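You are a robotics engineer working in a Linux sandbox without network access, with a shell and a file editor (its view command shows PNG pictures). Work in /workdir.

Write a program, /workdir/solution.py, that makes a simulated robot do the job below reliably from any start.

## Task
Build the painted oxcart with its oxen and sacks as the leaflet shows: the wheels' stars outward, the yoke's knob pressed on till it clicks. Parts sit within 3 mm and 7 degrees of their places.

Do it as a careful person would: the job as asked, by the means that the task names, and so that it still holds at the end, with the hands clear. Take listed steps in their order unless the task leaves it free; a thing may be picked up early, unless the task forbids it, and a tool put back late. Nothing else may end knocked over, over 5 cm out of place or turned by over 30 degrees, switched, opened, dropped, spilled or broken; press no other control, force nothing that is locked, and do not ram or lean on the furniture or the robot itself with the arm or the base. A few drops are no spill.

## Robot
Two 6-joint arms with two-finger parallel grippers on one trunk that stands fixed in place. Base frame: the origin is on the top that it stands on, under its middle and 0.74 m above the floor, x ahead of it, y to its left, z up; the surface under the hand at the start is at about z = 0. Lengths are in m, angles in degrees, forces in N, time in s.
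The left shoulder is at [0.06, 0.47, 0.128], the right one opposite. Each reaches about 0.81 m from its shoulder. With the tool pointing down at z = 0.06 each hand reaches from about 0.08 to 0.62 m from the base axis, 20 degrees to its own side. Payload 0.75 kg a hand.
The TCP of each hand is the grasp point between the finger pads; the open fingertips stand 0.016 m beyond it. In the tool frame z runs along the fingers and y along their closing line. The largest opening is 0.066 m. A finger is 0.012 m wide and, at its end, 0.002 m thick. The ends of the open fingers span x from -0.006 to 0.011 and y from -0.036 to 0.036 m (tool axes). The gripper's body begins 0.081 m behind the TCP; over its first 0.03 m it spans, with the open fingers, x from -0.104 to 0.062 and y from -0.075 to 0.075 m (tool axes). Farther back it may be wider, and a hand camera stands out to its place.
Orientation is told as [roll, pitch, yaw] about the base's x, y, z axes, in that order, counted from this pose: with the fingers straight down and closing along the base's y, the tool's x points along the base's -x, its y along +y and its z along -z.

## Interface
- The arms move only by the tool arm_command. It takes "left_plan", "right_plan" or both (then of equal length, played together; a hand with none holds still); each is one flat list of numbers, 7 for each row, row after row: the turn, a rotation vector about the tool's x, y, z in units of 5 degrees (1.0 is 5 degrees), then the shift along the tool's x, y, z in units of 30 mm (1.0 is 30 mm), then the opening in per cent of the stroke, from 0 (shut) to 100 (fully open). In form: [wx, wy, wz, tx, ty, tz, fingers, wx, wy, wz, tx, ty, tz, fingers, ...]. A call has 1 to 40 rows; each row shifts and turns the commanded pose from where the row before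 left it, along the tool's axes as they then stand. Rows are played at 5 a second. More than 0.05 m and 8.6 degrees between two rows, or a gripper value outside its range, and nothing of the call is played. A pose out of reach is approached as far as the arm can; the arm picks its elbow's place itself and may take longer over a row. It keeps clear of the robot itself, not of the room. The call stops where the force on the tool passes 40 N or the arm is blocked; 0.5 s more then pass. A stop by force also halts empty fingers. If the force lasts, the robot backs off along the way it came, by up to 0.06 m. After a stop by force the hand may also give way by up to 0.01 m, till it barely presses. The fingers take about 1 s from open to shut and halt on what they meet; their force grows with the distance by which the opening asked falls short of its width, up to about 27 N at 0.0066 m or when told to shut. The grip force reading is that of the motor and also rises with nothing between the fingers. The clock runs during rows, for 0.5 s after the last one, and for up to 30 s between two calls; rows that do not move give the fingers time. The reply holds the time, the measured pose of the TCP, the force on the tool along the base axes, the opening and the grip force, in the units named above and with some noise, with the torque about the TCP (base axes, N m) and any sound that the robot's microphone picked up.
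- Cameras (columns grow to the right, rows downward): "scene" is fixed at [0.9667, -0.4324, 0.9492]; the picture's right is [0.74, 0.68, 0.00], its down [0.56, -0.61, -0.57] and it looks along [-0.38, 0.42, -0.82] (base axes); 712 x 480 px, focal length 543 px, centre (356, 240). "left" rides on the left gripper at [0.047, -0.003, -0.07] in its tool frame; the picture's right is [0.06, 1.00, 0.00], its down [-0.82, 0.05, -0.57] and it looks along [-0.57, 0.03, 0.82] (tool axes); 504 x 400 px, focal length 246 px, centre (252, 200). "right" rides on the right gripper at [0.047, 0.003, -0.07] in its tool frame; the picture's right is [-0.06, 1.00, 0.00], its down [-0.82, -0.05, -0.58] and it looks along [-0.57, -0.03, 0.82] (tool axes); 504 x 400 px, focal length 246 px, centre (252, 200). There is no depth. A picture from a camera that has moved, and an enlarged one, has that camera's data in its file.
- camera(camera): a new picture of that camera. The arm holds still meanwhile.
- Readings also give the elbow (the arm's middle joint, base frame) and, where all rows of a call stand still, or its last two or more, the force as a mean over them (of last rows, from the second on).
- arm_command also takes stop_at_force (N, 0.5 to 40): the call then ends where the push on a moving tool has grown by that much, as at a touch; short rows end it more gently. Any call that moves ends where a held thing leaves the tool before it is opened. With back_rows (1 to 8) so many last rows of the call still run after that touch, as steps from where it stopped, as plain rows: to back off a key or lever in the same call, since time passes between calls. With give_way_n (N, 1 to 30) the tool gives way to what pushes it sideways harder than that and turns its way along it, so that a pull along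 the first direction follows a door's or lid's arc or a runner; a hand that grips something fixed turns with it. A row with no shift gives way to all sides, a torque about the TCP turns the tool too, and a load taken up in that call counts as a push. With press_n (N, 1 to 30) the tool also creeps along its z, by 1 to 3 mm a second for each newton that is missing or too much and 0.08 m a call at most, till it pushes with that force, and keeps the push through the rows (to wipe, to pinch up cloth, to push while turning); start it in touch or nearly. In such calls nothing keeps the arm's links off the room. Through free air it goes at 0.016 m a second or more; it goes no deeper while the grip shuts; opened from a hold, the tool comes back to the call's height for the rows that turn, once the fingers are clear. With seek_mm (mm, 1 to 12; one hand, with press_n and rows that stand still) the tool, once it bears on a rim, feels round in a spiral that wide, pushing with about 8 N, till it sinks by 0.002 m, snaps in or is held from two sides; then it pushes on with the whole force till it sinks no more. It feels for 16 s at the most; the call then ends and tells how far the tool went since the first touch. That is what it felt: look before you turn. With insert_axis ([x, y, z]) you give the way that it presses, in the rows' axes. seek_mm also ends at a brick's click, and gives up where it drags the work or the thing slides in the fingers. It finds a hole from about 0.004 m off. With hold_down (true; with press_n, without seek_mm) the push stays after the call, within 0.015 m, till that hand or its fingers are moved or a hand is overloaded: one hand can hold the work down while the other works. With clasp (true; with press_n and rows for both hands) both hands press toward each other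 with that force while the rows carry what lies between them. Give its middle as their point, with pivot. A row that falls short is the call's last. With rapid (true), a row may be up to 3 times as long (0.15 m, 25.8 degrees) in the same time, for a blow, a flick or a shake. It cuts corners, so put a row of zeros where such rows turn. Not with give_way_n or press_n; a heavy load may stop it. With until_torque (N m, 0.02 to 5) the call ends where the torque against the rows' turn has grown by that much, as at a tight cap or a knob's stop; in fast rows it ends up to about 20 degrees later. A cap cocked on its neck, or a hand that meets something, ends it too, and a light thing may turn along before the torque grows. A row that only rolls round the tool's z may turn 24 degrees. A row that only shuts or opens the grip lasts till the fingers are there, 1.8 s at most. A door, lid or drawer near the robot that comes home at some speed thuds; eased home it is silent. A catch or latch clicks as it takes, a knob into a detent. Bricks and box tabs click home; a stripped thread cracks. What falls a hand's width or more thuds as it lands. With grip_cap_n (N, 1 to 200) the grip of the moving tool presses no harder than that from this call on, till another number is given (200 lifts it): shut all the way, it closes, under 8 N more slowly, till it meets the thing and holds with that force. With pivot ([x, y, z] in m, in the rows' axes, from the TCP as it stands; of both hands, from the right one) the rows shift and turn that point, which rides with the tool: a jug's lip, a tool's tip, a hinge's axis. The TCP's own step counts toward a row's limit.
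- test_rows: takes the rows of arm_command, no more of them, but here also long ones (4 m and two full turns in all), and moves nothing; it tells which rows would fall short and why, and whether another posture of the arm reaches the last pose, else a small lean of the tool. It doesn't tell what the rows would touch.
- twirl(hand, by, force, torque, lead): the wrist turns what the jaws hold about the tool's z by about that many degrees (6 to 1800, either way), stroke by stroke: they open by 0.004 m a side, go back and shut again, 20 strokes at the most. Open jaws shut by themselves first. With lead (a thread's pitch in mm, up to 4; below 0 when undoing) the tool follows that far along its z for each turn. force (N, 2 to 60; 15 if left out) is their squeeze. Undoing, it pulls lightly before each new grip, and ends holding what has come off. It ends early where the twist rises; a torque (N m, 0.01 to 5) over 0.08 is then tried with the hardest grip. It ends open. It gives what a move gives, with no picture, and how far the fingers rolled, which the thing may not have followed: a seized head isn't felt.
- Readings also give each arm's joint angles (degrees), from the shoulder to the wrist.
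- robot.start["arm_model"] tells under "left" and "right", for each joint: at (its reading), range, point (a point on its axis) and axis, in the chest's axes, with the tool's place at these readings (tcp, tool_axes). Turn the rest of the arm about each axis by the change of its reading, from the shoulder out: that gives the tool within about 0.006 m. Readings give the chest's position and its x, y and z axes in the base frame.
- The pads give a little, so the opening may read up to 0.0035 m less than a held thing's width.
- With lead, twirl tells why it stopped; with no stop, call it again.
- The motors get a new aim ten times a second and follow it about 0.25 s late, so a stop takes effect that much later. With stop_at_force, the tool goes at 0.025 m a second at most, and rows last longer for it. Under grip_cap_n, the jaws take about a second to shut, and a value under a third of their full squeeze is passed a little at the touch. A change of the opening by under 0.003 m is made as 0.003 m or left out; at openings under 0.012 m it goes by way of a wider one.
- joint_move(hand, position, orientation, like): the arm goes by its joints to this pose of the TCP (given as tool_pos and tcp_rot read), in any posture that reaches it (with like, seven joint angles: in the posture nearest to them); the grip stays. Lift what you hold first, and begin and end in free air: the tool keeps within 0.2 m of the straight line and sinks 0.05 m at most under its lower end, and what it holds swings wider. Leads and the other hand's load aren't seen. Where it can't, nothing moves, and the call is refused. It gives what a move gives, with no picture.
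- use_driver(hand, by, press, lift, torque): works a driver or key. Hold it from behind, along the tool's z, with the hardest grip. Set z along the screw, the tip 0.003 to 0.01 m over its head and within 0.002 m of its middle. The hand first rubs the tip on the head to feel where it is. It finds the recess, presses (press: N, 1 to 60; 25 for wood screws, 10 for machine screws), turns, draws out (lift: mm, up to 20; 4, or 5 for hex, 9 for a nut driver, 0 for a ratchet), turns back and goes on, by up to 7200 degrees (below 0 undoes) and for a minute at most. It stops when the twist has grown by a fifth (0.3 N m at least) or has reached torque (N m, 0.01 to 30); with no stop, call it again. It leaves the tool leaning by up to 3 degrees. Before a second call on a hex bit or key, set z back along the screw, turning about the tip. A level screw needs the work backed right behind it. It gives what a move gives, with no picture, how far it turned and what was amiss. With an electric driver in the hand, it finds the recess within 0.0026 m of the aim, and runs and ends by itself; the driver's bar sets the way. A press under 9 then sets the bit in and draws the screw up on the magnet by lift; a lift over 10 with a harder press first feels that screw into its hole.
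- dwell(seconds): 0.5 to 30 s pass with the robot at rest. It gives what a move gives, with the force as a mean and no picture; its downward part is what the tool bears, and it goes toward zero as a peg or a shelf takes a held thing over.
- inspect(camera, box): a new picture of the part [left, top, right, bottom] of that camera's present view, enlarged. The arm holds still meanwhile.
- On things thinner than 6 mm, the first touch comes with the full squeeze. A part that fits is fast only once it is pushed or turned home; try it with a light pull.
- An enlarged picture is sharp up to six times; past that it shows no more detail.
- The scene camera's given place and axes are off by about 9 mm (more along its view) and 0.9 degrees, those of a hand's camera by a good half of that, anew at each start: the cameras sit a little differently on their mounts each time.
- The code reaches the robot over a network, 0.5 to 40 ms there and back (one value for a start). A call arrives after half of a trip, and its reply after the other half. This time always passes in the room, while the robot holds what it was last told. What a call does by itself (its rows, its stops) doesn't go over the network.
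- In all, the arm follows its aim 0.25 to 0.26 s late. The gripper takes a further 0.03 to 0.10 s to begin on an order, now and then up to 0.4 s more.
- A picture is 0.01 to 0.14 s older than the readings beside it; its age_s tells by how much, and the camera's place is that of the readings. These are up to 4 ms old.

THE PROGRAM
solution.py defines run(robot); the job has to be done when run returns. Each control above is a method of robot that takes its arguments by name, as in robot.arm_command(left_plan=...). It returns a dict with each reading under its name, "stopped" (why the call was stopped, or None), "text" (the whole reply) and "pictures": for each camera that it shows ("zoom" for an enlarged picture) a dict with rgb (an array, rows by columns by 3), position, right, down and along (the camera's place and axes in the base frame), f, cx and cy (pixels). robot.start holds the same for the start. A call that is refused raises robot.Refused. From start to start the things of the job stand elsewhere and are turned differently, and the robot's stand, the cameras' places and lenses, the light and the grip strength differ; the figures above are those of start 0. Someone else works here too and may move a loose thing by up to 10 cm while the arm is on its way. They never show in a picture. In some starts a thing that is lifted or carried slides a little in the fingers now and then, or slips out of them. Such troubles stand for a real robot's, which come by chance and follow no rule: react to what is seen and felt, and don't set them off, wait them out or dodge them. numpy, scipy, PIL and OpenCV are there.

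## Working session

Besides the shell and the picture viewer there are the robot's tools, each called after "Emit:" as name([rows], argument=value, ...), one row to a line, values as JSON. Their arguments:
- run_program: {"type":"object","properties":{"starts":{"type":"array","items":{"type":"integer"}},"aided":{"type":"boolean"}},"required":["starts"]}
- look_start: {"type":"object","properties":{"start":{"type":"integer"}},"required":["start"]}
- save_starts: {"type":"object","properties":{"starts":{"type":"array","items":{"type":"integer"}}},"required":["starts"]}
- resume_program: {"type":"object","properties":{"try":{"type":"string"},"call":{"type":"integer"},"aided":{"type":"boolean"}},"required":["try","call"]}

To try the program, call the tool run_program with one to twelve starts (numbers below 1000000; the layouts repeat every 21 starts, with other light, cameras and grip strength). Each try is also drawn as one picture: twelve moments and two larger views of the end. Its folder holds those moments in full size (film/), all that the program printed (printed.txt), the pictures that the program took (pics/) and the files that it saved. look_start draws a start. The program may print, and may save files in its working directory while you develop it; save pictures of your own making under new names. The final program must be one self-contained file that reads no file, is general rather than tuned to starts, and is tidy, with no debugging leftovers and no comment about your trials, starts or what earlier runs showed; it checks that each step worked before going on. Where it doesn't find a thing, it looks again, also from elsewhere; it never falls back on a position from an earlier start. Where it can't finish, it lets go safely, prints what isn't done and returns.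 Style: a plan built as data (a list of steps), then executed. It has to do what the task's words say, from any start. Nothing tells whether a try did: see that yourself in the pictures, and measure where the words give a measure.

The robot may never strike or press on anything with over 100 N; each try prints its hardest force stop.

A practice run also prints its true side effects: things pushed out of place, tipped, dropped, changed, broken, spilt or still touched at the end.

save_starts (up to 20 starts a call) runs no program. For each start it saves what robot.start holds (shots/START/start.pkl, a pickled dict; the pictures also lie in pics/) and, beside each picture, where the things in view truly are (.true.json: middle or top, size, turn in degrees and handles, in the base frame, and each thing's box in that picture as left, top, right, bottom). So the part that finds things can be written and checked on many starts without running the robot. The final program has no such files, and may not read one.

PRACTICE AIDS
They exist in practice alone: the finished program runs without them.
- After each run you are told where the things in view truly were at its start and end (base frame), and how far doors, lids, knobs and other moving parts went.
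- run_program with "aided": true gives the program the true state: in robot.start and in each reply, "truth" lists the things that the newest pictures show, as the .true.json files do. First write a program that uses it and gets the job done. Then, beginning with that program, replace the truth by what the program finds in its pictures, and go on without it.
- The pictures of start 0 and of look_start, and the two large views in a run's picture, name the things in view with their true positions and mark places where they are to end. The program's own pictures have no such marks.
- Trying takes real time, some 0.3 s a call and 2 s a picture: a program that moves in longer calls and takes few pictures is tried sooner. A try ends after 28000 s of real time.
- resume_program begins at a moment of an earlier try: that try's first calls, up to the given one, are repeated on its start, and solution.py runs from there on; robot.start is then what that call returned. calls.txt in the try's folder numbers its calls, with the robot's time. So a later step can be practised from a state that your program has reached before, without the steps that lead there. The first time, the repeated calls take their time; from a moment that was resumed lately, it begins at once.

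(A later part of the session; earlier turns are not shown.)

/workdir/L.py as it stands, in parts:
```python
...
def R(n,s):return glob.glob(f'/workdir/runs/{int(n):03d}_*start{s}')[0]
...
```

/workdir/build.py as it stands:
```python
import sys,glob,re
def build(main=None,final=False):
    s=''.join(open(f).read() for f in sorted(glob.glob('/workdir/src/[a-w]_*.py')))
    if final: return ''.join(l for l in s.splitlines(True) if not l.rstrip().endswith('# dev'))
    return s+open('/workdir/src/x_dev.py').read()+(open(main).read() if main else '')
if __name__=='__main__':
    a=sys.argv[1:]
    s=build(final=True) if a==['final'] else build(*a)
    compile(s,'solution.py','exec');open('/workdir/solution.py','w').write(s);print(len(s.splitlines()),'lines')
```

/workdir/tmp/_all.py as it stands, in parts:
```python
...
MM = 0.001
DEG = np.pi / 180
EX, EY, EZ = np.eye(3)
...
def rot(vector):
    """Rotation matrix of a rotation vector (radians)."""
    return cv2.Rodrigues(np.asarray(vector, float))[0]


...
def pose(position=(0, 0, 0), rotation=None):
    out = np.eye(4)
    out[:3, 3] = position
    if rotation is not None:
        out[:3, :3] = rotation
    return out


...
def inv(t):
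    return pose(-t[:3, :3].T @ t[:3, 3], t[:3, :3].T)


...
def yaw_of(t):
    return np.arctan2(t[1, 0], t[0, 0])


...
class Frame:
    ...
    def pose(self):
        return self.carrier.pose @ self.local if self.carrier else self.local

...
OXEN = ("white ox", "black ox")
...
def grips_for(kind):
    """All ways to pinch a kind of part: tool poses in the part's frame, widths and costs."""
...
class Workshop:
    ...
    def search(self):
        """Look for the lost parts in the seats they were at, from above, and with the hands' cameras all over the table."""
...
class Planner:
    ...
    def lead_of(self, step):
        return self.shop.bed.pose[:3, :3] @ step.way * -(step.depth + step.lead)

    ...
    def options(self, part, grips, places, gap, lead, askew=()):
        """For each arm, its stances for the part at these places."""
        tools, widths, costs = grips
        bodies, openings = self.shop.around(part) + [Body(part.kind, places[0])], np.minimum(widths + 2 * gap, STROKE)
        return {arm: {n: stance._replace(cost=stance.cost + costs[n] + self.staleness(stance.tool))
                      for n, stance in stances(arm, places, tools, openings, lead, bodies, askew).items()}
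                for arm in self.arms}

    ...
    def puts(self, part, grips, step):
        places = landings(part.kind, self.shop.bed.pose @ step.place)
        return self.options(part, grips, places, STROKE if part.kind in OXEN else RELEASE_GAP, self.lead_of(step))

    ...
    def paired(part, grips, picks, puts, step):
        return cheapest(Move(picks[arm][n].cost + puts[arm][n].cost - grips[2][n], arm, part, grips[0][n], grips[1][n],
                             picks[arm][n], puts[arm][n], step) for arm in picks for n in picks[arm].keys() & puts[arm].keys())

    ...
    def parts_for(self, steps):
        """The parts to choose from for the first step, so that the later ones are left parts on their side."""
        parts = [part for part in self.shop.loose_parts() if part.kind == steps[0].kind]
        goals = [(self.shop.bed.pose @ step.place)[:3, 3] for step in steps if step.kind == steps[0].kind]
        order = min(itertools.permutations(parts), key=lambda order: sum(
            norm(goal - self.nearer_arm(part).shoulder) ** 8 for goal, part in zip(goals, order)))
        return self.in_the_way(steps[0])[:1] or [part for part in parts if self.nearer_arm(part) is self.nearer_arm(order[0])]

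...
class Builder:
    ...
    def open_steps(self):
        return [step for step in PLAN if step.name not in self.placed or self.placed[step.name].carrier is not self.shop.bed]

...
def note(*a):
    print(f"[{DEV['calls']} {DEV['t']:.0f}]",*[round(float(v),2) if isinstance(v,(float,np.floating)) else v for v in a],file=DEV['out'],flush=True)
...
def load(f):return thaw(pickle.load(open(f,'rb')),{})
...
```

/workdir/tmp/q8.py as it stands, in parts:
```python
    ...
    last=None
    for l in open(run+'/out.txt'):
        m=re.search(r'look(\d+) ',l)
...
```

View /workdir/tmp/m1.png

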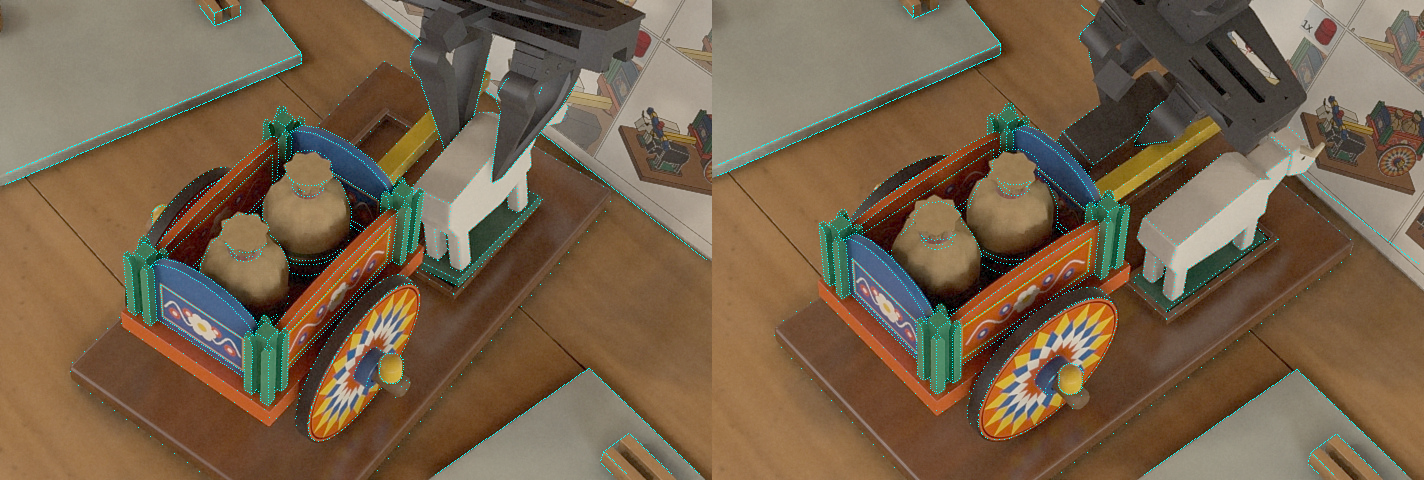

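```bash
cd /workdir && cat > tmp/q9.py <<'EOF'
from L import *
import re
G=note.__globals__
def land(A):
    def f(kind,place):
        tips=[(pose(EY*-np.sign(a)*14*MM),rot(EX*a*DEG)) for a in A]
        return place@np.array([e@pose(rotation=t)@inv(e) for e,t in tips])
    return f
for s in sys.argv[1:]:
  run=R(17,s);L=open(run+'/out.txt').read()
  for name in OXEN:
    c=re.search(r'\[(\d+) \d+\] STEP GET '+name,L)[1]
    shop,b=load(f'{run}/at{c}.pkl');P=b.planner;st=b.open_steps()[0];p=P.parts_for(b.open_steps())[0];g=grips_for(p.kind)
    picks=P.picks(p,p.pose);out=f"{s} {name[0]} bed {shop.bed.pose[0,3]:.2f},{shop.bed.pose[1,3]:.2f},{yaw_of(shop.bed.pose)/DEG:.0f}:"
    for A in ((0,),(0,-5,5),(0,-9,9),(0,-12,12)):
        o=P.options(p,g,land(A)(p.kind,shop.bed.pose@st.place),6*MM,P.lead_of(st))
        out+=f" |{A[-1]}: "+' '.join(f"{a.hand[0]}{len(f)}/{min(x.cost for x in f.values()):.1f}" for a,f in o.items() if f)+f" pair {P.paired(p,g,picks,o,st).cost:.1f}"
    o=P.puts(p,g,st);out+=" |old "+' '.join(f"{a.hand[0]}{len(f)}/{min(x.cost for x in f.values()):.1f}" for a,f in o.items() if f)+f" pair {P.paired(p,g,picks,o,st).cost:.1f}"
    print(out,flush=True)
EOF
./py tmp/q9.py 0 3 4 5 > tmp/o1.txt & ./py tmp/q9.py 6 7 10 12 18 > tmp/o2.txt; wait; cat tmp/o1.txt tmp/o2.txt
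```

```text
0 w bed 0.41,0.01,-1: |0: r2/4.0 pair inf |5: r5/4.0 pair inf |9: r3/4.0 pair inf |12: r2/4.0 pair inf |old l1/8.7 r44/1.8 pair inf
0 b bed 0.41,0.01,-1: |0: l8/1.6 pair inf |5: l32/1.6 pair 7.0 |9: l25/1.6 pair 9.2 |12: l12/1.6 pair inf |old l82/1.7 pair 5.2
3 w bed 0.45,-0.04,-5: |0: r6/2.1 pair 12.4 |5: r12/2.1 pair 12.2 |9: r10/2.1 pair 12.4 |12: r6/2.1 pair 12.4 |old r61/1.6 pair 7.8
3 b bed 0.45,-0.04,-5: |0:  pair inf |5: l15/4.3 pair inf |9: l13/4.5 pair inf |12: l3/5.3 pair inf |old l46/1.8 pair inf
4 w bed 0.42,0.02,-4: |0: r5/2.8 pair 4.4 |5: r8/2.8 pair 4.4 |9: r6/2.8 pair 4.4 |12: r5/2.8 pair 4.4 |old r55/1.7 pair 2.8
4 b bed 0.42,0.02,-4: |0: l8/1.6 pair 10.4 |5: l30/1.6 pair 8.9 |9: l25/1.6 pair 10.3 |12: l12/1.6 pair 10.4 |old l78/1.6 pair 7.1
5 w bed 0.42,0.04,-172: |0: l51/0.8 r1/7.5 pair 8.4 |5: l80/0.8 r3/7.5 pair 8.4 |9: l54/0.8 r1/7.5 pair 8.4 |12: l51/0.8 r1/7.5 pair 8.4 |old l127/1.0 r47/2.2 pair 2.9
5 b bed 0.42,0.02,-174: |0: l21/2.8 r50/0.8 pair 9.5 |5: l32/2.8 r82/0.8 pair 9.5 |9: l21/2.8 r59/0.8 pair 9.5 |12: l21/2.8 r54/0.8 pair 9.5 |old l16/2.7 r145/1.0 pair 5.4
6 w bed 0.41,0.03,-5: |0: r5/2.9 pair 3.4 |5: r14/2.9 pair 3.4 |9: r10/2.9 pair 3.4 |12: r7/2.9 pair 3.4 |old l1/7.6 r73/1.7 pair 2.0
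6 b bed 0.41,0.03,-5: |0: l10/1.5 pair inf |5: l14/1.5 pair inf |9: l15/1.5 pair inf |12: l10/1.5 pair inf |old l67/1.6 pair inf
7 w bed 0.43,0.01,5: |0: r4/3.5 pair 8.8 |5: r20/3.5 pair 8.2 |9: r12/3.5 pair 8.8 |12: r6/3.5 pair 8.8 |old r55/1.8 pair 5.1
7 b bed 0.43,0.01,6: |0: l8/1.7 pair inf |5: l12/1.7 pair inf |9: l10/1.7 pair inf |12: l8/1.7 pair inf |old l68/1.6 pair inf
10 w bed 0.46,-0.02,-3: |0: r6/2.0 pair inf |5: r11/2.0 pair inf |9: r6/2.0 pair inf |12: r6/2.0 pair inf |old r58/1.6 pair 12.2
10 b bed 0.46,-0.02,-3: |0: l1/6.1 pair inf |5: l2/6.1 pair inf |9: l6/5.8 pair inf |12: l4/5.1 pair inf |old l50/1.8 pair inf
12 w bed 0.43,0.04,-2: |0: r1/6.4 pair inf |5: r2/6.4 pair inf |9: r5/5.7 pair inf |12: r1/6.4 pair inf |old l1/8.0 r38/1.8 pair inf
12 b bed 0.43,0.04,-2: |0: l9/1.5 pair 1.8 |5: l29/1.5 pair 1.8 |9: l23/1.5 pair 1.8 |12: l13/1.5 pair 1.8 |old l81/1.6 pair 1.8
18 w bed 0.44,0.01,6: |0: r1/4.8 pair inf |5: r18/4.0 pair inf |9: r12/4.3 pair inf |12: r3/4.8 pair inf |old r50/1.7 pair inf
18 b bed 0.44,0.01,6: |0: l7/1.9 pair inf |5: l11/1.9 pair inf |9: l9/1.9 pair inf |12: l7/1.9 pair inf |old l56/1.7 pair inf
```

```bash
cd /workdir && ls && wc -l src/*
```

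```text
L.py
build.py
dev.py
ed.py
mont.py
old
pics
py
runs
shots
sm.py
solution.py
src
start0
tmp
tools_sheet.py
v.py
   173 src/a_geom.py
   171 src/b_shape.py
   182 src/c_parts.py
   180 src/d_see.py
   158 src/e_find.py
   167 src/f_arm.py
   178 src/g_plan.py
   318 src/h_shop.py
   254 src/i_move.py
   232 src/j_work.py
   190 src/k_run.py
    64 src/x_dev.py
  2267 total
```

```bash
cd /workdir && cat src/c_parts.py src/g_plan.py
```

```text
# ---------------------------------------------------------------- the kit and the gripper (mm)

FELT_TOP, PLATE_TOP, DECK_TOP = 10, 16, 92
AXLE_X, AXLE_Z, POLE_PIN_X = -75, 68, 115


def bed_pieces():
    pieces = [
        ("plate", bevelled(box(-153.9, 153.9, -87.9, 87.9, 0, 15.7), 1)), ("plain", post(AXLE_X, 0, 12, 15, 60)),
        ("red", box(-143.8, -6.2, -51, 51, 78.2, DECK_TOP)), ("yellow", box(-6.2, 126.9, -6, 6, 78.3, 89.9)),
        ("blue", box(-83.9, -66.1, -54.4, 54.4, 60.1, 78.2)), ("brass", post(POLE_PIN_X, 0, 3, 89.9, 101.5)),
        ("brass", turned([(101, 2.4), (109.4, 2.4), (111, 1.5)], (POLE_PIN_X, 0, 0), sides=12)),
        ("wood", turned([(-88.8, 6), (88.8, 6)], (AXLE_X, 0, AXLE_Z), axis=1))]
    for s in BOTH:
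        pieces += [("hole", post(AXLE_X + a * 58, s * 40, 5.1, DECK_TOP, DECK_TOP + 0.02)) for a in BOTH]
        pieces += [("hole", turned([(5, 2.2), (6.01, 2.2)], (AXLE_X, s * 80, AXLE_Z), sides=12))]
        pieces += [("plate", box(x0, x1, s * y0, s * y1, 15, 21.5)) for x0, x1, y0, y1 in (
            (23.5, 116.5, 20.6, 24.3), (23.5, 116.5, 55.7, 59.4), (23.5, 27.5, 20.6, 59.4), (112.5, 116.5, 20.6, 59.4))]
    return pieces


def tray_pieces(inward):
    pieces = [("felt", box(-69.0, 239.5, -104.6, 174.4, 0, FELT_TOP)), ("wood", box(-34.8, 34.8, -9.8, 9.8, 10, 22)),
              ("wood", box(-49.8, -30.2, 75.2, 124.8, 10, 22)), ("wood", box(-29.3, 29.3, -80.5, -59.5, 10, 31.0)),
              ("plain", box(-42, 42, -74, -66, 10, 18)), ("wood", turned([(10, 8.9), (28, 8.9)], (105, -70, 0)))]
    pieces += [("wood", turned([(10, 13.4), (24.5, 13.4)], (105, y, 0))) for y in (-10, 50)]
    return [(paint, points * [1, inward, 1]) for paint, points in pieces]


def racked_parts(inward):
    """The parts that a tray holds in its racks, with their places on it."""
    return [("side", flat_pose(0, 0, 0.01)), ("gate", flat_pose(-0.04, 0.1 * inward, 0.01, np.pi / 2)),
            ("wheel", pose((0, -0.0695 * inward, 0.061), tool_rotation(EZ, -inward * EY))),
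            ("stake", flat_pose(0.105, -0.01 * inward, 0.024)), ("stake", flat_pose(0.105, 0.05 * inward, 0.024))]


def ox_pieces(hide):
    trunk = [(18.6, 65.0), (6.7, 73.5), (-56.35, 65.0), (-59.65, 48.55), (-52.35, 33.2), (-7, 28.9), (18.6, 34.15)]
    pieces = [(hide, sawn(trunk, 13.5)), (hide, sawn([(39.2, 66.3), (18.6, 65.0), (18.6, 36), (39.2, 49.55)], 8.5)),
              (hide, sawn([(39.2, 68.55), (39.2, 48), (56.3, 40), (62.85, 46), (50.95, 68.55)], 9.9)),
              ("green", box(-57.7, 24.95, -14.3, 14.3, 0, 5.85))]
    for s in BOTH:
        pieces += [(hide, box(x - 4.7, x + 4.7, s * 4.6, s * 12.2, 5.85, 34)) for x in (10.75, -47.1)]
        pieces += [("horn", np.vstack([box(44, 50, s * 9, s * 10, 62, 68), box(45, 49, s * 18, s * 20, 67, 71),
                                       box(47, 49, s * 22, s * 23, 80, 81)]))]
    return pieces


def yoke_pieces():
    cuts = [(0, 0), (20.45, 0.15), (32.95, 5), (47.2, 5), (60.05, -0.15), (67, 2.1)]
    pieces = [("yellow" if i == 2 else "blue", sawn([(s * x, z + h) for x, z in cuts[i:i + 2] for h in (0, 11.85)], 6.5))
              for i in range(5) for s in BOTH]
    return pieces + [("blue", turned([(0, 9.45), (11.85, 9.45)])), ("hole", post(0, 0, 3.0, -0.02, 12.2))]


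def panel_pieces(paint, half, inner, crest):
    """A painted border round a patterned field, under a curved crest."""
    outer = crest[0][0]
    return [("pattern", box(-inner, inner, -half, half, 5, 35.3)), (paint, box(-inner, inner, -half, half, 0, 5)),
            (paint, sawn(mirrored([(outer, 35.3), *crest]), half)),
            *((paint, box(s * inner, s * outer, -half, half, 0, 35.3)) for s in BOTH)]


def finger_pieces(side):
    def slab(rows):
        return np.array([(x, side * y, z) for x, z, back in rows for y in (0.108 * (16 - z) - 0.1, back)])

    blade = [(-0.6, 16, 0.6), (9.4, 16, 0.6), (-18.7, -31.6, 21.7), (18.9, -31.6, 21.7),
             (-25.7, -50, 26.2), (22.6, -50, 26.2)]
    knuckle = [(16.7, -33.4, 22.2), (24.9, -40.4, 23.9), (27.4, -44.8, 24.9), (27.4, -49.8, 26.2),
               (22.9, -55.7, 26), (15, -55, 26)]
    return [("finger", slab(blade)), ("finger", slab(knuckle)), ("robot", box(-19, 19, side * 7, side * 25, -72, -50))]


PIECES = {
    "bed": bed_pieces(), "right tray": tray_pieces(1), "left tray": tray_pieces(-1),
    "leaflet": [("page", sawn([(0, 7), (-150, 266), (-153, 265), (-3, 6)], 210.5)),
                ("plain", sawn([(-250, 0), (-153, 260), (-4, 0)], 209))],
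    "wheel": [("black", turned([(-3.95, 50.9), (3.95, 50.9)], sides=64)),
              ("red", turned([(-3.97, 50), (-3.95, 50)], sides=64)),
              ("star", turned([(3.95, 50), (3.97, 50)], sides=64)),
              ("blue", turned([(3.95, 10.35), (12.8, 10.35)])), ("hole", turned([(-4, 6.25), (12.82, 6.25)]))],
    "linchpin": [("yellow", turned([(15, 6.17), (25.9, 6.17), (27.1, 4.7), (28.4, 2.9), (29.5, 0.5)])),
                 ("brass", turned([(0, 1.97), (15, 1.97)], sides=12))],
    "stake": [("green", post(0, 0, 4.05, 0, 51.75)), ("green", post(0, 0, 4.95, -11.45, 0))] + [
        ("green", np.vstack([box(2.8, 8.0, 2.8, 8.0, 0, 44.55), box(4.95, 8.0, 4.95, 8.0, 0, 49.75)]) * [a, b, 1])
        for a in BOTH for b in BOTH],
    "side": panel_pieces("red", 2.4, 45.4, [(52.85, 40.05), (49, 42.6), (27, 45.7), (0, 46.65)]),
    "gate": panel_pieces("blue", 2.4, 28.3, [(35.1, 44.0), (30, 51), (17, 57.95), (0, 60.55)]),
    "sack": [("tan", turned([(0, 17.9), (6, 23), (20, 23.85), (32, 23.85), (44, 20.65), (54, 8.65)])),
             ("tan", turned([(54, 6), (67.65, 12.5)], sides=12)),
             ("crimson", turned([(54.7, 8.75), (58.6, 8.75)], sides=12)),
             ("green", turned([(15.95, 23.85), (19.6, 23.85)])), ("green", turned([(23.7, 23.85), (27.4, 23.85)]))],
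    "white ox": ox_pieces("white"), "black ox": ox_pieces("black"), "yoke": yoke_pieces(),
    "knob": [("crimson", turned([(0, 7.7), (9.45, 7.7)])),
             ("crimson", turned([(9.45, 7.4), (15.0, 7.4), (16.5, 0.25)])),
             ("hole", turned([(-0.02, 3), (0, 3)], sides=12))],
    "finger 1": finger_pieces(1), "finger -1": finger_pieces(-1),
    "palm": [("robot", box(-24, 24, -75, 75, -100, -70)), ("robot", box(-32, 32, -30, 30, -210, -95)),
             ("robot", box(-104, -30, -25, 25, -145, -88))],
    "lens": [("robot", sawn([(39, -72), (51, -60), (63, -72), (51, -85), (20, -83), (20, -74)], 11))],
    "work space": [("plain", box(-165, 165, -135, 135, 0, 200))],
    "link": [("robot", box(-35, 335, -30, 30, -30, 30))]}
PIECES.update({f"full {hand} tray": tray_pieces(-side) + [
    (paint, carry(place, points * MM) / MM) for kind, place in racked_parts(-side) for paint, points in PIECES[kind]]
    for hand, side in SIDE.items()})
SHAPES = {name: Shape(pieces) for name, pieces in PIECES.items()}

# A hold is a point to pinch, the line that the jaws close along, the width there, a cost, and the
# angles by which the tapering fingers may lean on the part.
Hold = namedtuple("Hold", "point closing width cost leans", defaults=((0, -5, 5),))
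# A kind has a telling paint, a symmetry about its z (0: round), the sides it may rest on, and holds.
Kind = namedtuple("Kind", "paint fold rests holds", defaults=((),))
UPRIGHT = (0, 0, -1)
OXEN = ("white ox", "black ox")
OX_RESTS = (UPRIGHT, (0, 1, -0.1), (0, -1, -0.1))
OX_HOLDS = (Hold((7, 0, 58), EY, 27, 0.5), Hold((-15, 0, 56), EY, 27, 0), Hold((-36, 0, 54), EY, 27, 1),
            Hold((-15, 7, 50), EZ, 41, 1), Hold((-15, -7, 50), EZ, 41, 1))
KINDS = {
    "bed": Kind("red", 1, (UPRIGHT,)), "leaflet": Kind("page", 1, (UPRIGHT,)),
    **{name: Kind("felt", 1, (UPRIGHT,)) for name in SHAPES if name.endswith("tray")},
    "wheel": Kind("black", 0, (UPRIGHT, (0.22, 0, 0.98), (1, 0, 0)),
                  (Hold((34, 0, 0), EZ, 8, 0), Hold((0, 0, 10), EX, 21, 4, (0,)))),
    "linchpin": Kind("yellow", 0, (UPRIGHT, (1, 0, -0.12)),
                     (Hold((0, 0, 21.5), EX, 12, 0, (0,)), Hold((0, 2, 21.5), EX, 12, 2, (0,)))),
    "stake": Kind("green", 4, (UPRIGHT, (1, 0, 0)),
                  (Hold((0, 0, 25), EX, 16, 0), Hold((0, 0, 39), EX, 16, 0.3), Hold((0, 0, 6), EX, 16, 2, (0,)))),
    "side": Kind("red", 2, (UPRIGHT, (0, 1, 0)),
                 (Hold((0, 0, 33), EY, 4.6, 0), Hold((28, 0, 33), EY, 4.6, 2), Hold((0, 2.2, 23.4), EZ, 47, 2, (0,)))),
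    "gate": Kind("blue", 2, (UPRIGHT, (0, 1, 0)),
                 (Hold((0, 0, 42), EY, 4.6, 0), Hold((0, 0, 52), EY, 4.6, 0.7), Hold((20, 0, 46), EY, 4.6, 2),
                  Hold((24, 0, 12), EY, 4.6, 2, (0,)), Hold((0, 2.2, 30.2), EZ, 60, 2, (0,)))),
    "sack": Kind("tan", 0, (UPRIGHT, (1, 0, 0)), (Hold((0, 0, 59), EX, 22, 0, (0,)), Hold((0, 0, 28), EX, 47, 0, (0,)))),
    "white ox": Kind("white", 1, OX_RESTS, OX_HOLDS), "black ox": Kind("black", 1, OX_RESTS, OX_HOLDS),
    "yoke": Kind("blue", 2, (UPRIGHT, (0, 1, 0), (0, 0, 1)),
                 (*(Hold((0, 0, 7.5), rot(EZ * turn * DEG) @ EY, 19, abs(turn) / 40) for turn in (0, -20, 20)),
                  Hold((22, 0, 8), EY, 13, 2), Hold((40, 0, 11), EY, 13, 3), Hold((40, 0, 11), EZ, 12, 3))),
    "knob": Kind("crimson", 0, (UPRIGHT, (1, 0, 0), (0, 0, 1)),
                 (Hold((0, 0, 8.5), EX, 15.3, 0, (0,)), Hold((0, 2.5, 8.5), EX, 15.3, 2.5, (0,))))}


def nearest_twin(kind, place, like):
    """Of the poses that look the same as place, the one that is turned most like the other."""
    m, fold = place[:3, :3].T @ like[:3, :3], KINDS[kind].fold
    turn = np.arctan2(m[1, 0] - m[0, 1], m[0, 0] + m[1, 1])
    return place @ flat_pose(0, 0, 0, turn - wrap(turn * fold) / fold if fold else turn)


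def mismatch(kind, a, b):
    """Distance and angle between two poses of a kind of thing."""
    middle = pose(SHAPES[kind].middle)
    return gap_between(nearest_twin(kind, a, b) @ middle, b @ middle)


# ---------------------------------------------------------------- the plan

# Each step sets a kind of part at a place on the bed. The part goes in along way; it meets its seat
# depth mm before it is home, and comes straight from lead mm before that.
Step = namedtuple("Step", "name kind place way depth lead")


def standing(name, kind, x, y, z, yaw, depth, lead):
    return Step(name, kind, flat_pose(x * MM, y * MM, z * MM, yaw * DEG), -EZ, depth * MM, lead * MM)


PLAN = [
    *(Step(f"{side} wheel", "wheel", pose(np.array([AXLE_X, s * 59.2, AXLE_Z]) * MM, tool_rotation(EZ, s * EY)),
           -s * EY, 33.6 * MM, 14 * MM) for side, s in SIDE.items()),
    *(standing(f"{side} linchpin", "linchpin", AXLE_X, s * 80, 59, 0, 15, 16) for side, s in SIDE.items()),
    *(standing(f"{end} {side} stake", "stake", AXLE_X + e * 58, s * 40, DECK_TOP, 0, 12, 16)
      for end, e in (("front", 1), ("rear", -1)) for side, s in SIDE.items()),
    *(standing(f"{side} side", "side", AXLE_X, s * 40, DECK_TOP, 0, 53, 16) for side, s in SIDE.items()),
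    standing("front gate", "gate", AXLE_X + 58, 0, DECK_TOP, 90, 53, 16),
    standing("rear gate", "gate", AXLE_X - 58, 0, DECK_TOP, 90, 53, 16),
    standing("front sack", "sack", AXLE_X + 27, 0, DECK_TOP, 0, 0, 75),
    standing("rear sack", "sack", AXLE_X - 27, 0, DECK_TOP, 0, 0, 75),
    standing("white ox", "white ox", 86.6, -40, PLATE_TOP, 0, 6, 25),
    standing("black ox", "black ox", 86.6, 40, PLATE_TOP, 0, 6, 25),
    standing("yoke", "yoke", POLE_PIN_X, 0, 90, 90, 21, 16),
    standing("knob", "knob", POLE_PIN_X, 0, 102, 0, 9, 16)]


# ---------------------------------------------------------------- planning grips and ways

PICK_GAP, RELEASE_GAP, STAND_OFF, LIFT = 7 * MM, 4 * MM, 45 * MM, 35 * MM
LONGEST_SPAN = 0.596
SIGHT = unit([-0.45, 0, 0.9])
# Ways to raise the arm for a journey: degrees at the shoulder, and at the elbow to draw the hand in as well.
RAISES = ((0, 0), (3, 0), (8, 8), (7, 0), (18, 16), (15, 0), (25, 0), (38, 0))

# A stance is where a tool stands, how wide its jaws are open and the way that it can come and leave by.
Stance = namedtuple("Stance", "cost tool opening way_out")


@lru_cache(maxsize=None)
def gripper_cloud():
    """Points on the gripper, closer together near the tips; how each moves with the jaws; the margin it needs."""
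    rows = []
    for kind, side in GRIPPER:
        points = SHAPES[kind].skin(2 * MM if side else 6 * MM)
        away = points - PINCH - 25 * MM * EZ
        cells = (8 * np.c_[unit(away), np.log(norm(away))]).round()
        points = points[np.unique(cells, axis=0, return_index=True)[1]]
        rows.append(np.c_[points, np.full(len(points), side / 2)])
    rows = np.random.default_rng(0).permutation(np.vstack(rows))
    return rows[:, :3], np.outer(rows[:, 3], EY), 0.04 * norm(rows[:, :3] - PINCH)


def carry_all(poses, points):
    return points @ np.swapaxes(poses[..., :3, :3], -1, -2) + poses[..., None, :3, 3]


def shift_all(poses, by):
    poses = poses.copy()
    poses[..., :3, 3] += by
    return poses


def room_for(tools, openings, bodies, every=1, far=0.016):
    """How far the gripper stays clear of everything at each of these poses."""
    points, slides, margins = (v[::every] for v in gripper_cloud())
    points = carry_all(tools, points + np.multiply.outer(openings, slides))
    return (clearance(points, bodies, far) - margins).min(-1)


def links_clear(arm, tools, bodies):
    """Whether upper arm and forearm keep off everything with the tool at each of these poses."""
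    q, shoulder = arm.joints(tools)[0] + arm.offsets[:6], arm.shoulder + arm.offsets[9:12]
    pitch = q[:, 1] + UPPER_BEND
    elbow = shoulder + UPPER_ARM * np.c_[np.sin(pitch) * np.cos(q[:, 0]), np.sin(pitch) * np.sin(q[:, 0]), np.cos(pitch)]
    points = np.r_[np.linspace(shoulder, elbow, 9)[3:], np.linspace(elbow, tools[:, :3, 3] - WRIST * tools[:, :3, 2], 9)]
    return clearance(points, bodies, 0.05).min(0) > 0.04


def strain(arm, tools):
    """How awkward each tool pose is for the arm; endless where it is out of reach."""
    q, span = arm.joints(tools)
    cost = ((np.maximum(span - 0.53, 0) / 0.035) ** 3 + (np.maximum(35 * DEG - q[..., 4], 0) / 0.2) ** 2
            + 0.25 * q[..., 3] ** 2 + 0.08 * q[..., 5] ** 2 + 0.8 * (1 + tools[..., 2, 2])
            + (np.maximum(tools[..., 2, :3] @ SIGHT + 0.3, 0) / 0.35) ** 2)
    return np.where((span < LONGEST_SPAN) & ((q > JOINT_LOW) & (q < JOINT_HIGH)).all(-1), cost, np.inf)


@lru_cache(maxsize=None)
def grips_for(kind):
    """All ways to pinch a kind of part: tool poses in the part's frame, widths and costs."""
    grips = []
    for hold in KINDS[kind].holds:
        for flip, angle, lean in itertools.product(BOTH, range(0, 360, 10), hold.leans):
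            approach = rot(hold.closing * angle * DEG)[abs(hold.closing).argmin()]
            turn = tool_rotation(flip * hold.closing, approach) @ rot(EX * lean * DEG)
            grips.append((pose(np.array(hold.point) * MM - turn @ PINCH, turn), hold.width * MM, hold.cost + abs(lean) / 8))
    tools, widths, costs = map(np.array, zip(*grips))
    points, slides, _ = gripper_cloud()
    points = carry_all(tools, points + np.multiply.outer(widths, slides))
    fits = SHAPES[kind].clearance(points.reshape(-1, 3), MM).reshape(len(tools), -1).min(1) > -2.5 * MM
    return tools[fits], widths[fits], costs[fits]


def twins(kind, place, count=36):
    """Poses that look the same as the given one; of a round thing, this many."""
    count = KINDS[kind].fold or count
    return place @ np.array([flat_pose(0, 0, 0, 2 * np.pi * k / count) for k in range(count)])


def landings(kind, place):
    """The poses in which a part may be let go at a place: an ox set on an edge of its base rocks upright."""
    if kind not in OXEN:
        return twins(kind, place)
    tips = [(pose(EY * -np.sign(angle) * 14 * MM), rot(EX * angle * DEG)) for angle in (0, -6, 6, -12, 12)]
    return place @ np.array([edge @ pose(rotation=turn) @ inv(edge) for edge, turn in tips])


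def stances(arm, places, grips, openings, lead, bodies, askew=()):
    """The best stance for each grip on a part at any of these places, as {number of the grip: stance}.

    The part is to be moved by lead from there. Where the shutting jaws can turn the part straight, they may
    stand askew: by pairs of a turn about the vertical and a lean (degrees).
    """
    exact, tools, costs = places[None] @ grips[:, None] @ pose(PINCH), [], []
    for turn, lean in ((0, 0), *askew):
        tool = exact.copy()
        tool[..., :3, :3] = rot(EZ * turn * DEG) @ exact[..., :3, :3] @ rot(EX * lean * DEG)
        tools.append(tool @ pose(-PINCH))
        costs.append(0.7 * strain(arm, tools[-1]) + 0.3 * strain(arm, shift_all(tools[-1], lead)) + (turn ** 2 + lean ** 2) / 250)
    tipping = 40 * (1 - places[:, :3, 2] @ places[0, :3, 2])
    tools, costs = np.concatenate(tools, 1), np.concatenate(costs + tipping, 1)
    usable = np.isfinite(costs)
    usable[usable] = links_clear(arm, tools[usable], bodies)
    numbers, tools, costs = np.nonzero(usable)[0], tools[usable], costs[usable]
    for every in (40, 8, 1):
        room = room_for(tools, openings[numbers], bodies, every)
        numbers, tools, costs, room = (v[room > 0.5 * MM] for v in (numbers, tools, costs, room))
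    costs = costs + (np.maximum(5 * MM - room, 0) / (3 * MM)) ** 2
    order = np.lexsort((costs, numbers))
    order = order[np.arange(len(order)) - np.searchsorted(numbers[order], numbers[order]) < 2]
    numbers, tools, costs, room = (v[order] for v in (numbers, tools, costs, room))
    found = {}
    for upward in (0.5, 0, 1):
        ways = unit(upward * EZ - (1 - upward) * tools[:, :3, 2])
        passing = np.array([shift_all(tools, ways * STAND_OFF * part) for part in (0.2, 0.45, 0.7, 1)])
        left = room_for(passing, openings[numbers], bodies, 3).min(0)
        totals = costs + 0.1 * strain(arm, passing[-1]) + (np.maximum(np.minimum(room, 5 * MM) - left, 0) / (2 * MM)) ** 2
        for number, total, tool, way, spare in zip(numbers, totals, tools, ways, left):
            if spare > 0.5 * MM and total < (found[number].cost - 0.1 if number in found else np.inf):
                found[number] = Stance(total, tool, openings[number], way)
    return found


def joint_line(a, b):
    count = 1 + int(norm((b - a) / [3.2, 3.2, 4.5, 7, 6, 7]) / DEG)
    return np.linspace(a, b, count + 1)[1:]


def route(arm, goal, bodies):
    """Joint angles that lead to the goal's: clear of the things on the way, but with a load low near the table's edge."""
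    load = carry(arm.held.local, arm.held.shape.skin(8 * MM)) if arm.held else PINCH[None]
    width = arm.width if arm.held else arm.opening

    def room_along(tools):
        return np.minimum(room_for(tools, width, bodies, 4, 0.035), clearance(carry_all(tools, load), bodies, 0.03).min(1))

    best, least = (np.inf, None), min(0, room_along(arm.tool.pose[None])[0] - MM)
    for raises in sorted(itertools.product(RAISES, repeat=2), key=lambda pair: pair[0][0] + pair[1][0]):
        cost = (raises[0][0] + raises[1][0]) / 30
        if cost >= best[0]:
            break
        high = [q + np.array([0, -min(lift * DEG, max(q[1] - JOINT_LOW[1], 0)), fold * DEG, 0, 0, 0])
                for q, (lift, fold) in zip((arm.q, goal), raises)]
        corners = [arm.q, *high, goal]
        path = np.vstack([joint_line(a, b) for a, b in zip(corners, corners[1:]) if (a != b).any()] or [goal])
        tools = np.array([arm.tool_at(q) for q in np.vstack([path, (path[1:] + path[:-1]) / 2])])
        room = room_along(tools)
        cost += np.sum((np.maximum(0.025 - room, 0) / 0.015) ** 4)
        if arm.held:
            cost += np.clip((tools[:, 0, 3] - 0.5) / 0.15, 0, 1) ** 2 @ tools[:, 2, 3]
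        if cost < best[0] and room.min() > least and links_clear(arm, tools[len(path):], bodies)[2:-2].all():
            best = cost, path
    if best[1] is None:
        raise Trouble(f"the {arm.hand} arm has no clear way")
    return best[1]


def pointing_at(point, ahead, rolls):
    """Tool poses from all sides above that bring a point of the tool's frame to the given one."""
    turns = [rot(EZ * heading * DEG) @ rot(-EY * tilt * DEG) @ DOWN @ rot(EZ * roll * DEG)
             for heading, tilt, roll in itertools.product(range(0, 360, 20), range(5, 70, 12), rolls)]
    return np.array([pose(point - turn @ ahead, turn) for turn in turns])


def viewpoints(arm, point, distance, bodies):
    """Tool poses from which the hand's camera has a clear view of the point, the easiest first."""
    tools = pointing_at(point, SIGHT * distance + arm.eye.local[:3, 3], (0, 180))
    costs = strain(arm, tools) + 3 * (1 + tools[:, 2, :3] @ SIGHT)
    tools = tools[np.argsort(costs)[:np.isfinite(costs).sum()]]
    tools = tools[links_clear(arm, tools, bodies)]
    lines = point - np.multiply.outer(np.linspace(0.03, distance, 20), tools[:, :3, :3] @ SIGHT)
    return tools[(room_for(tools, STROKE, bodies, 4, 0.045) > 0.03) & (clearance(lines, bodies, MM).min(0) > 0)]
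```

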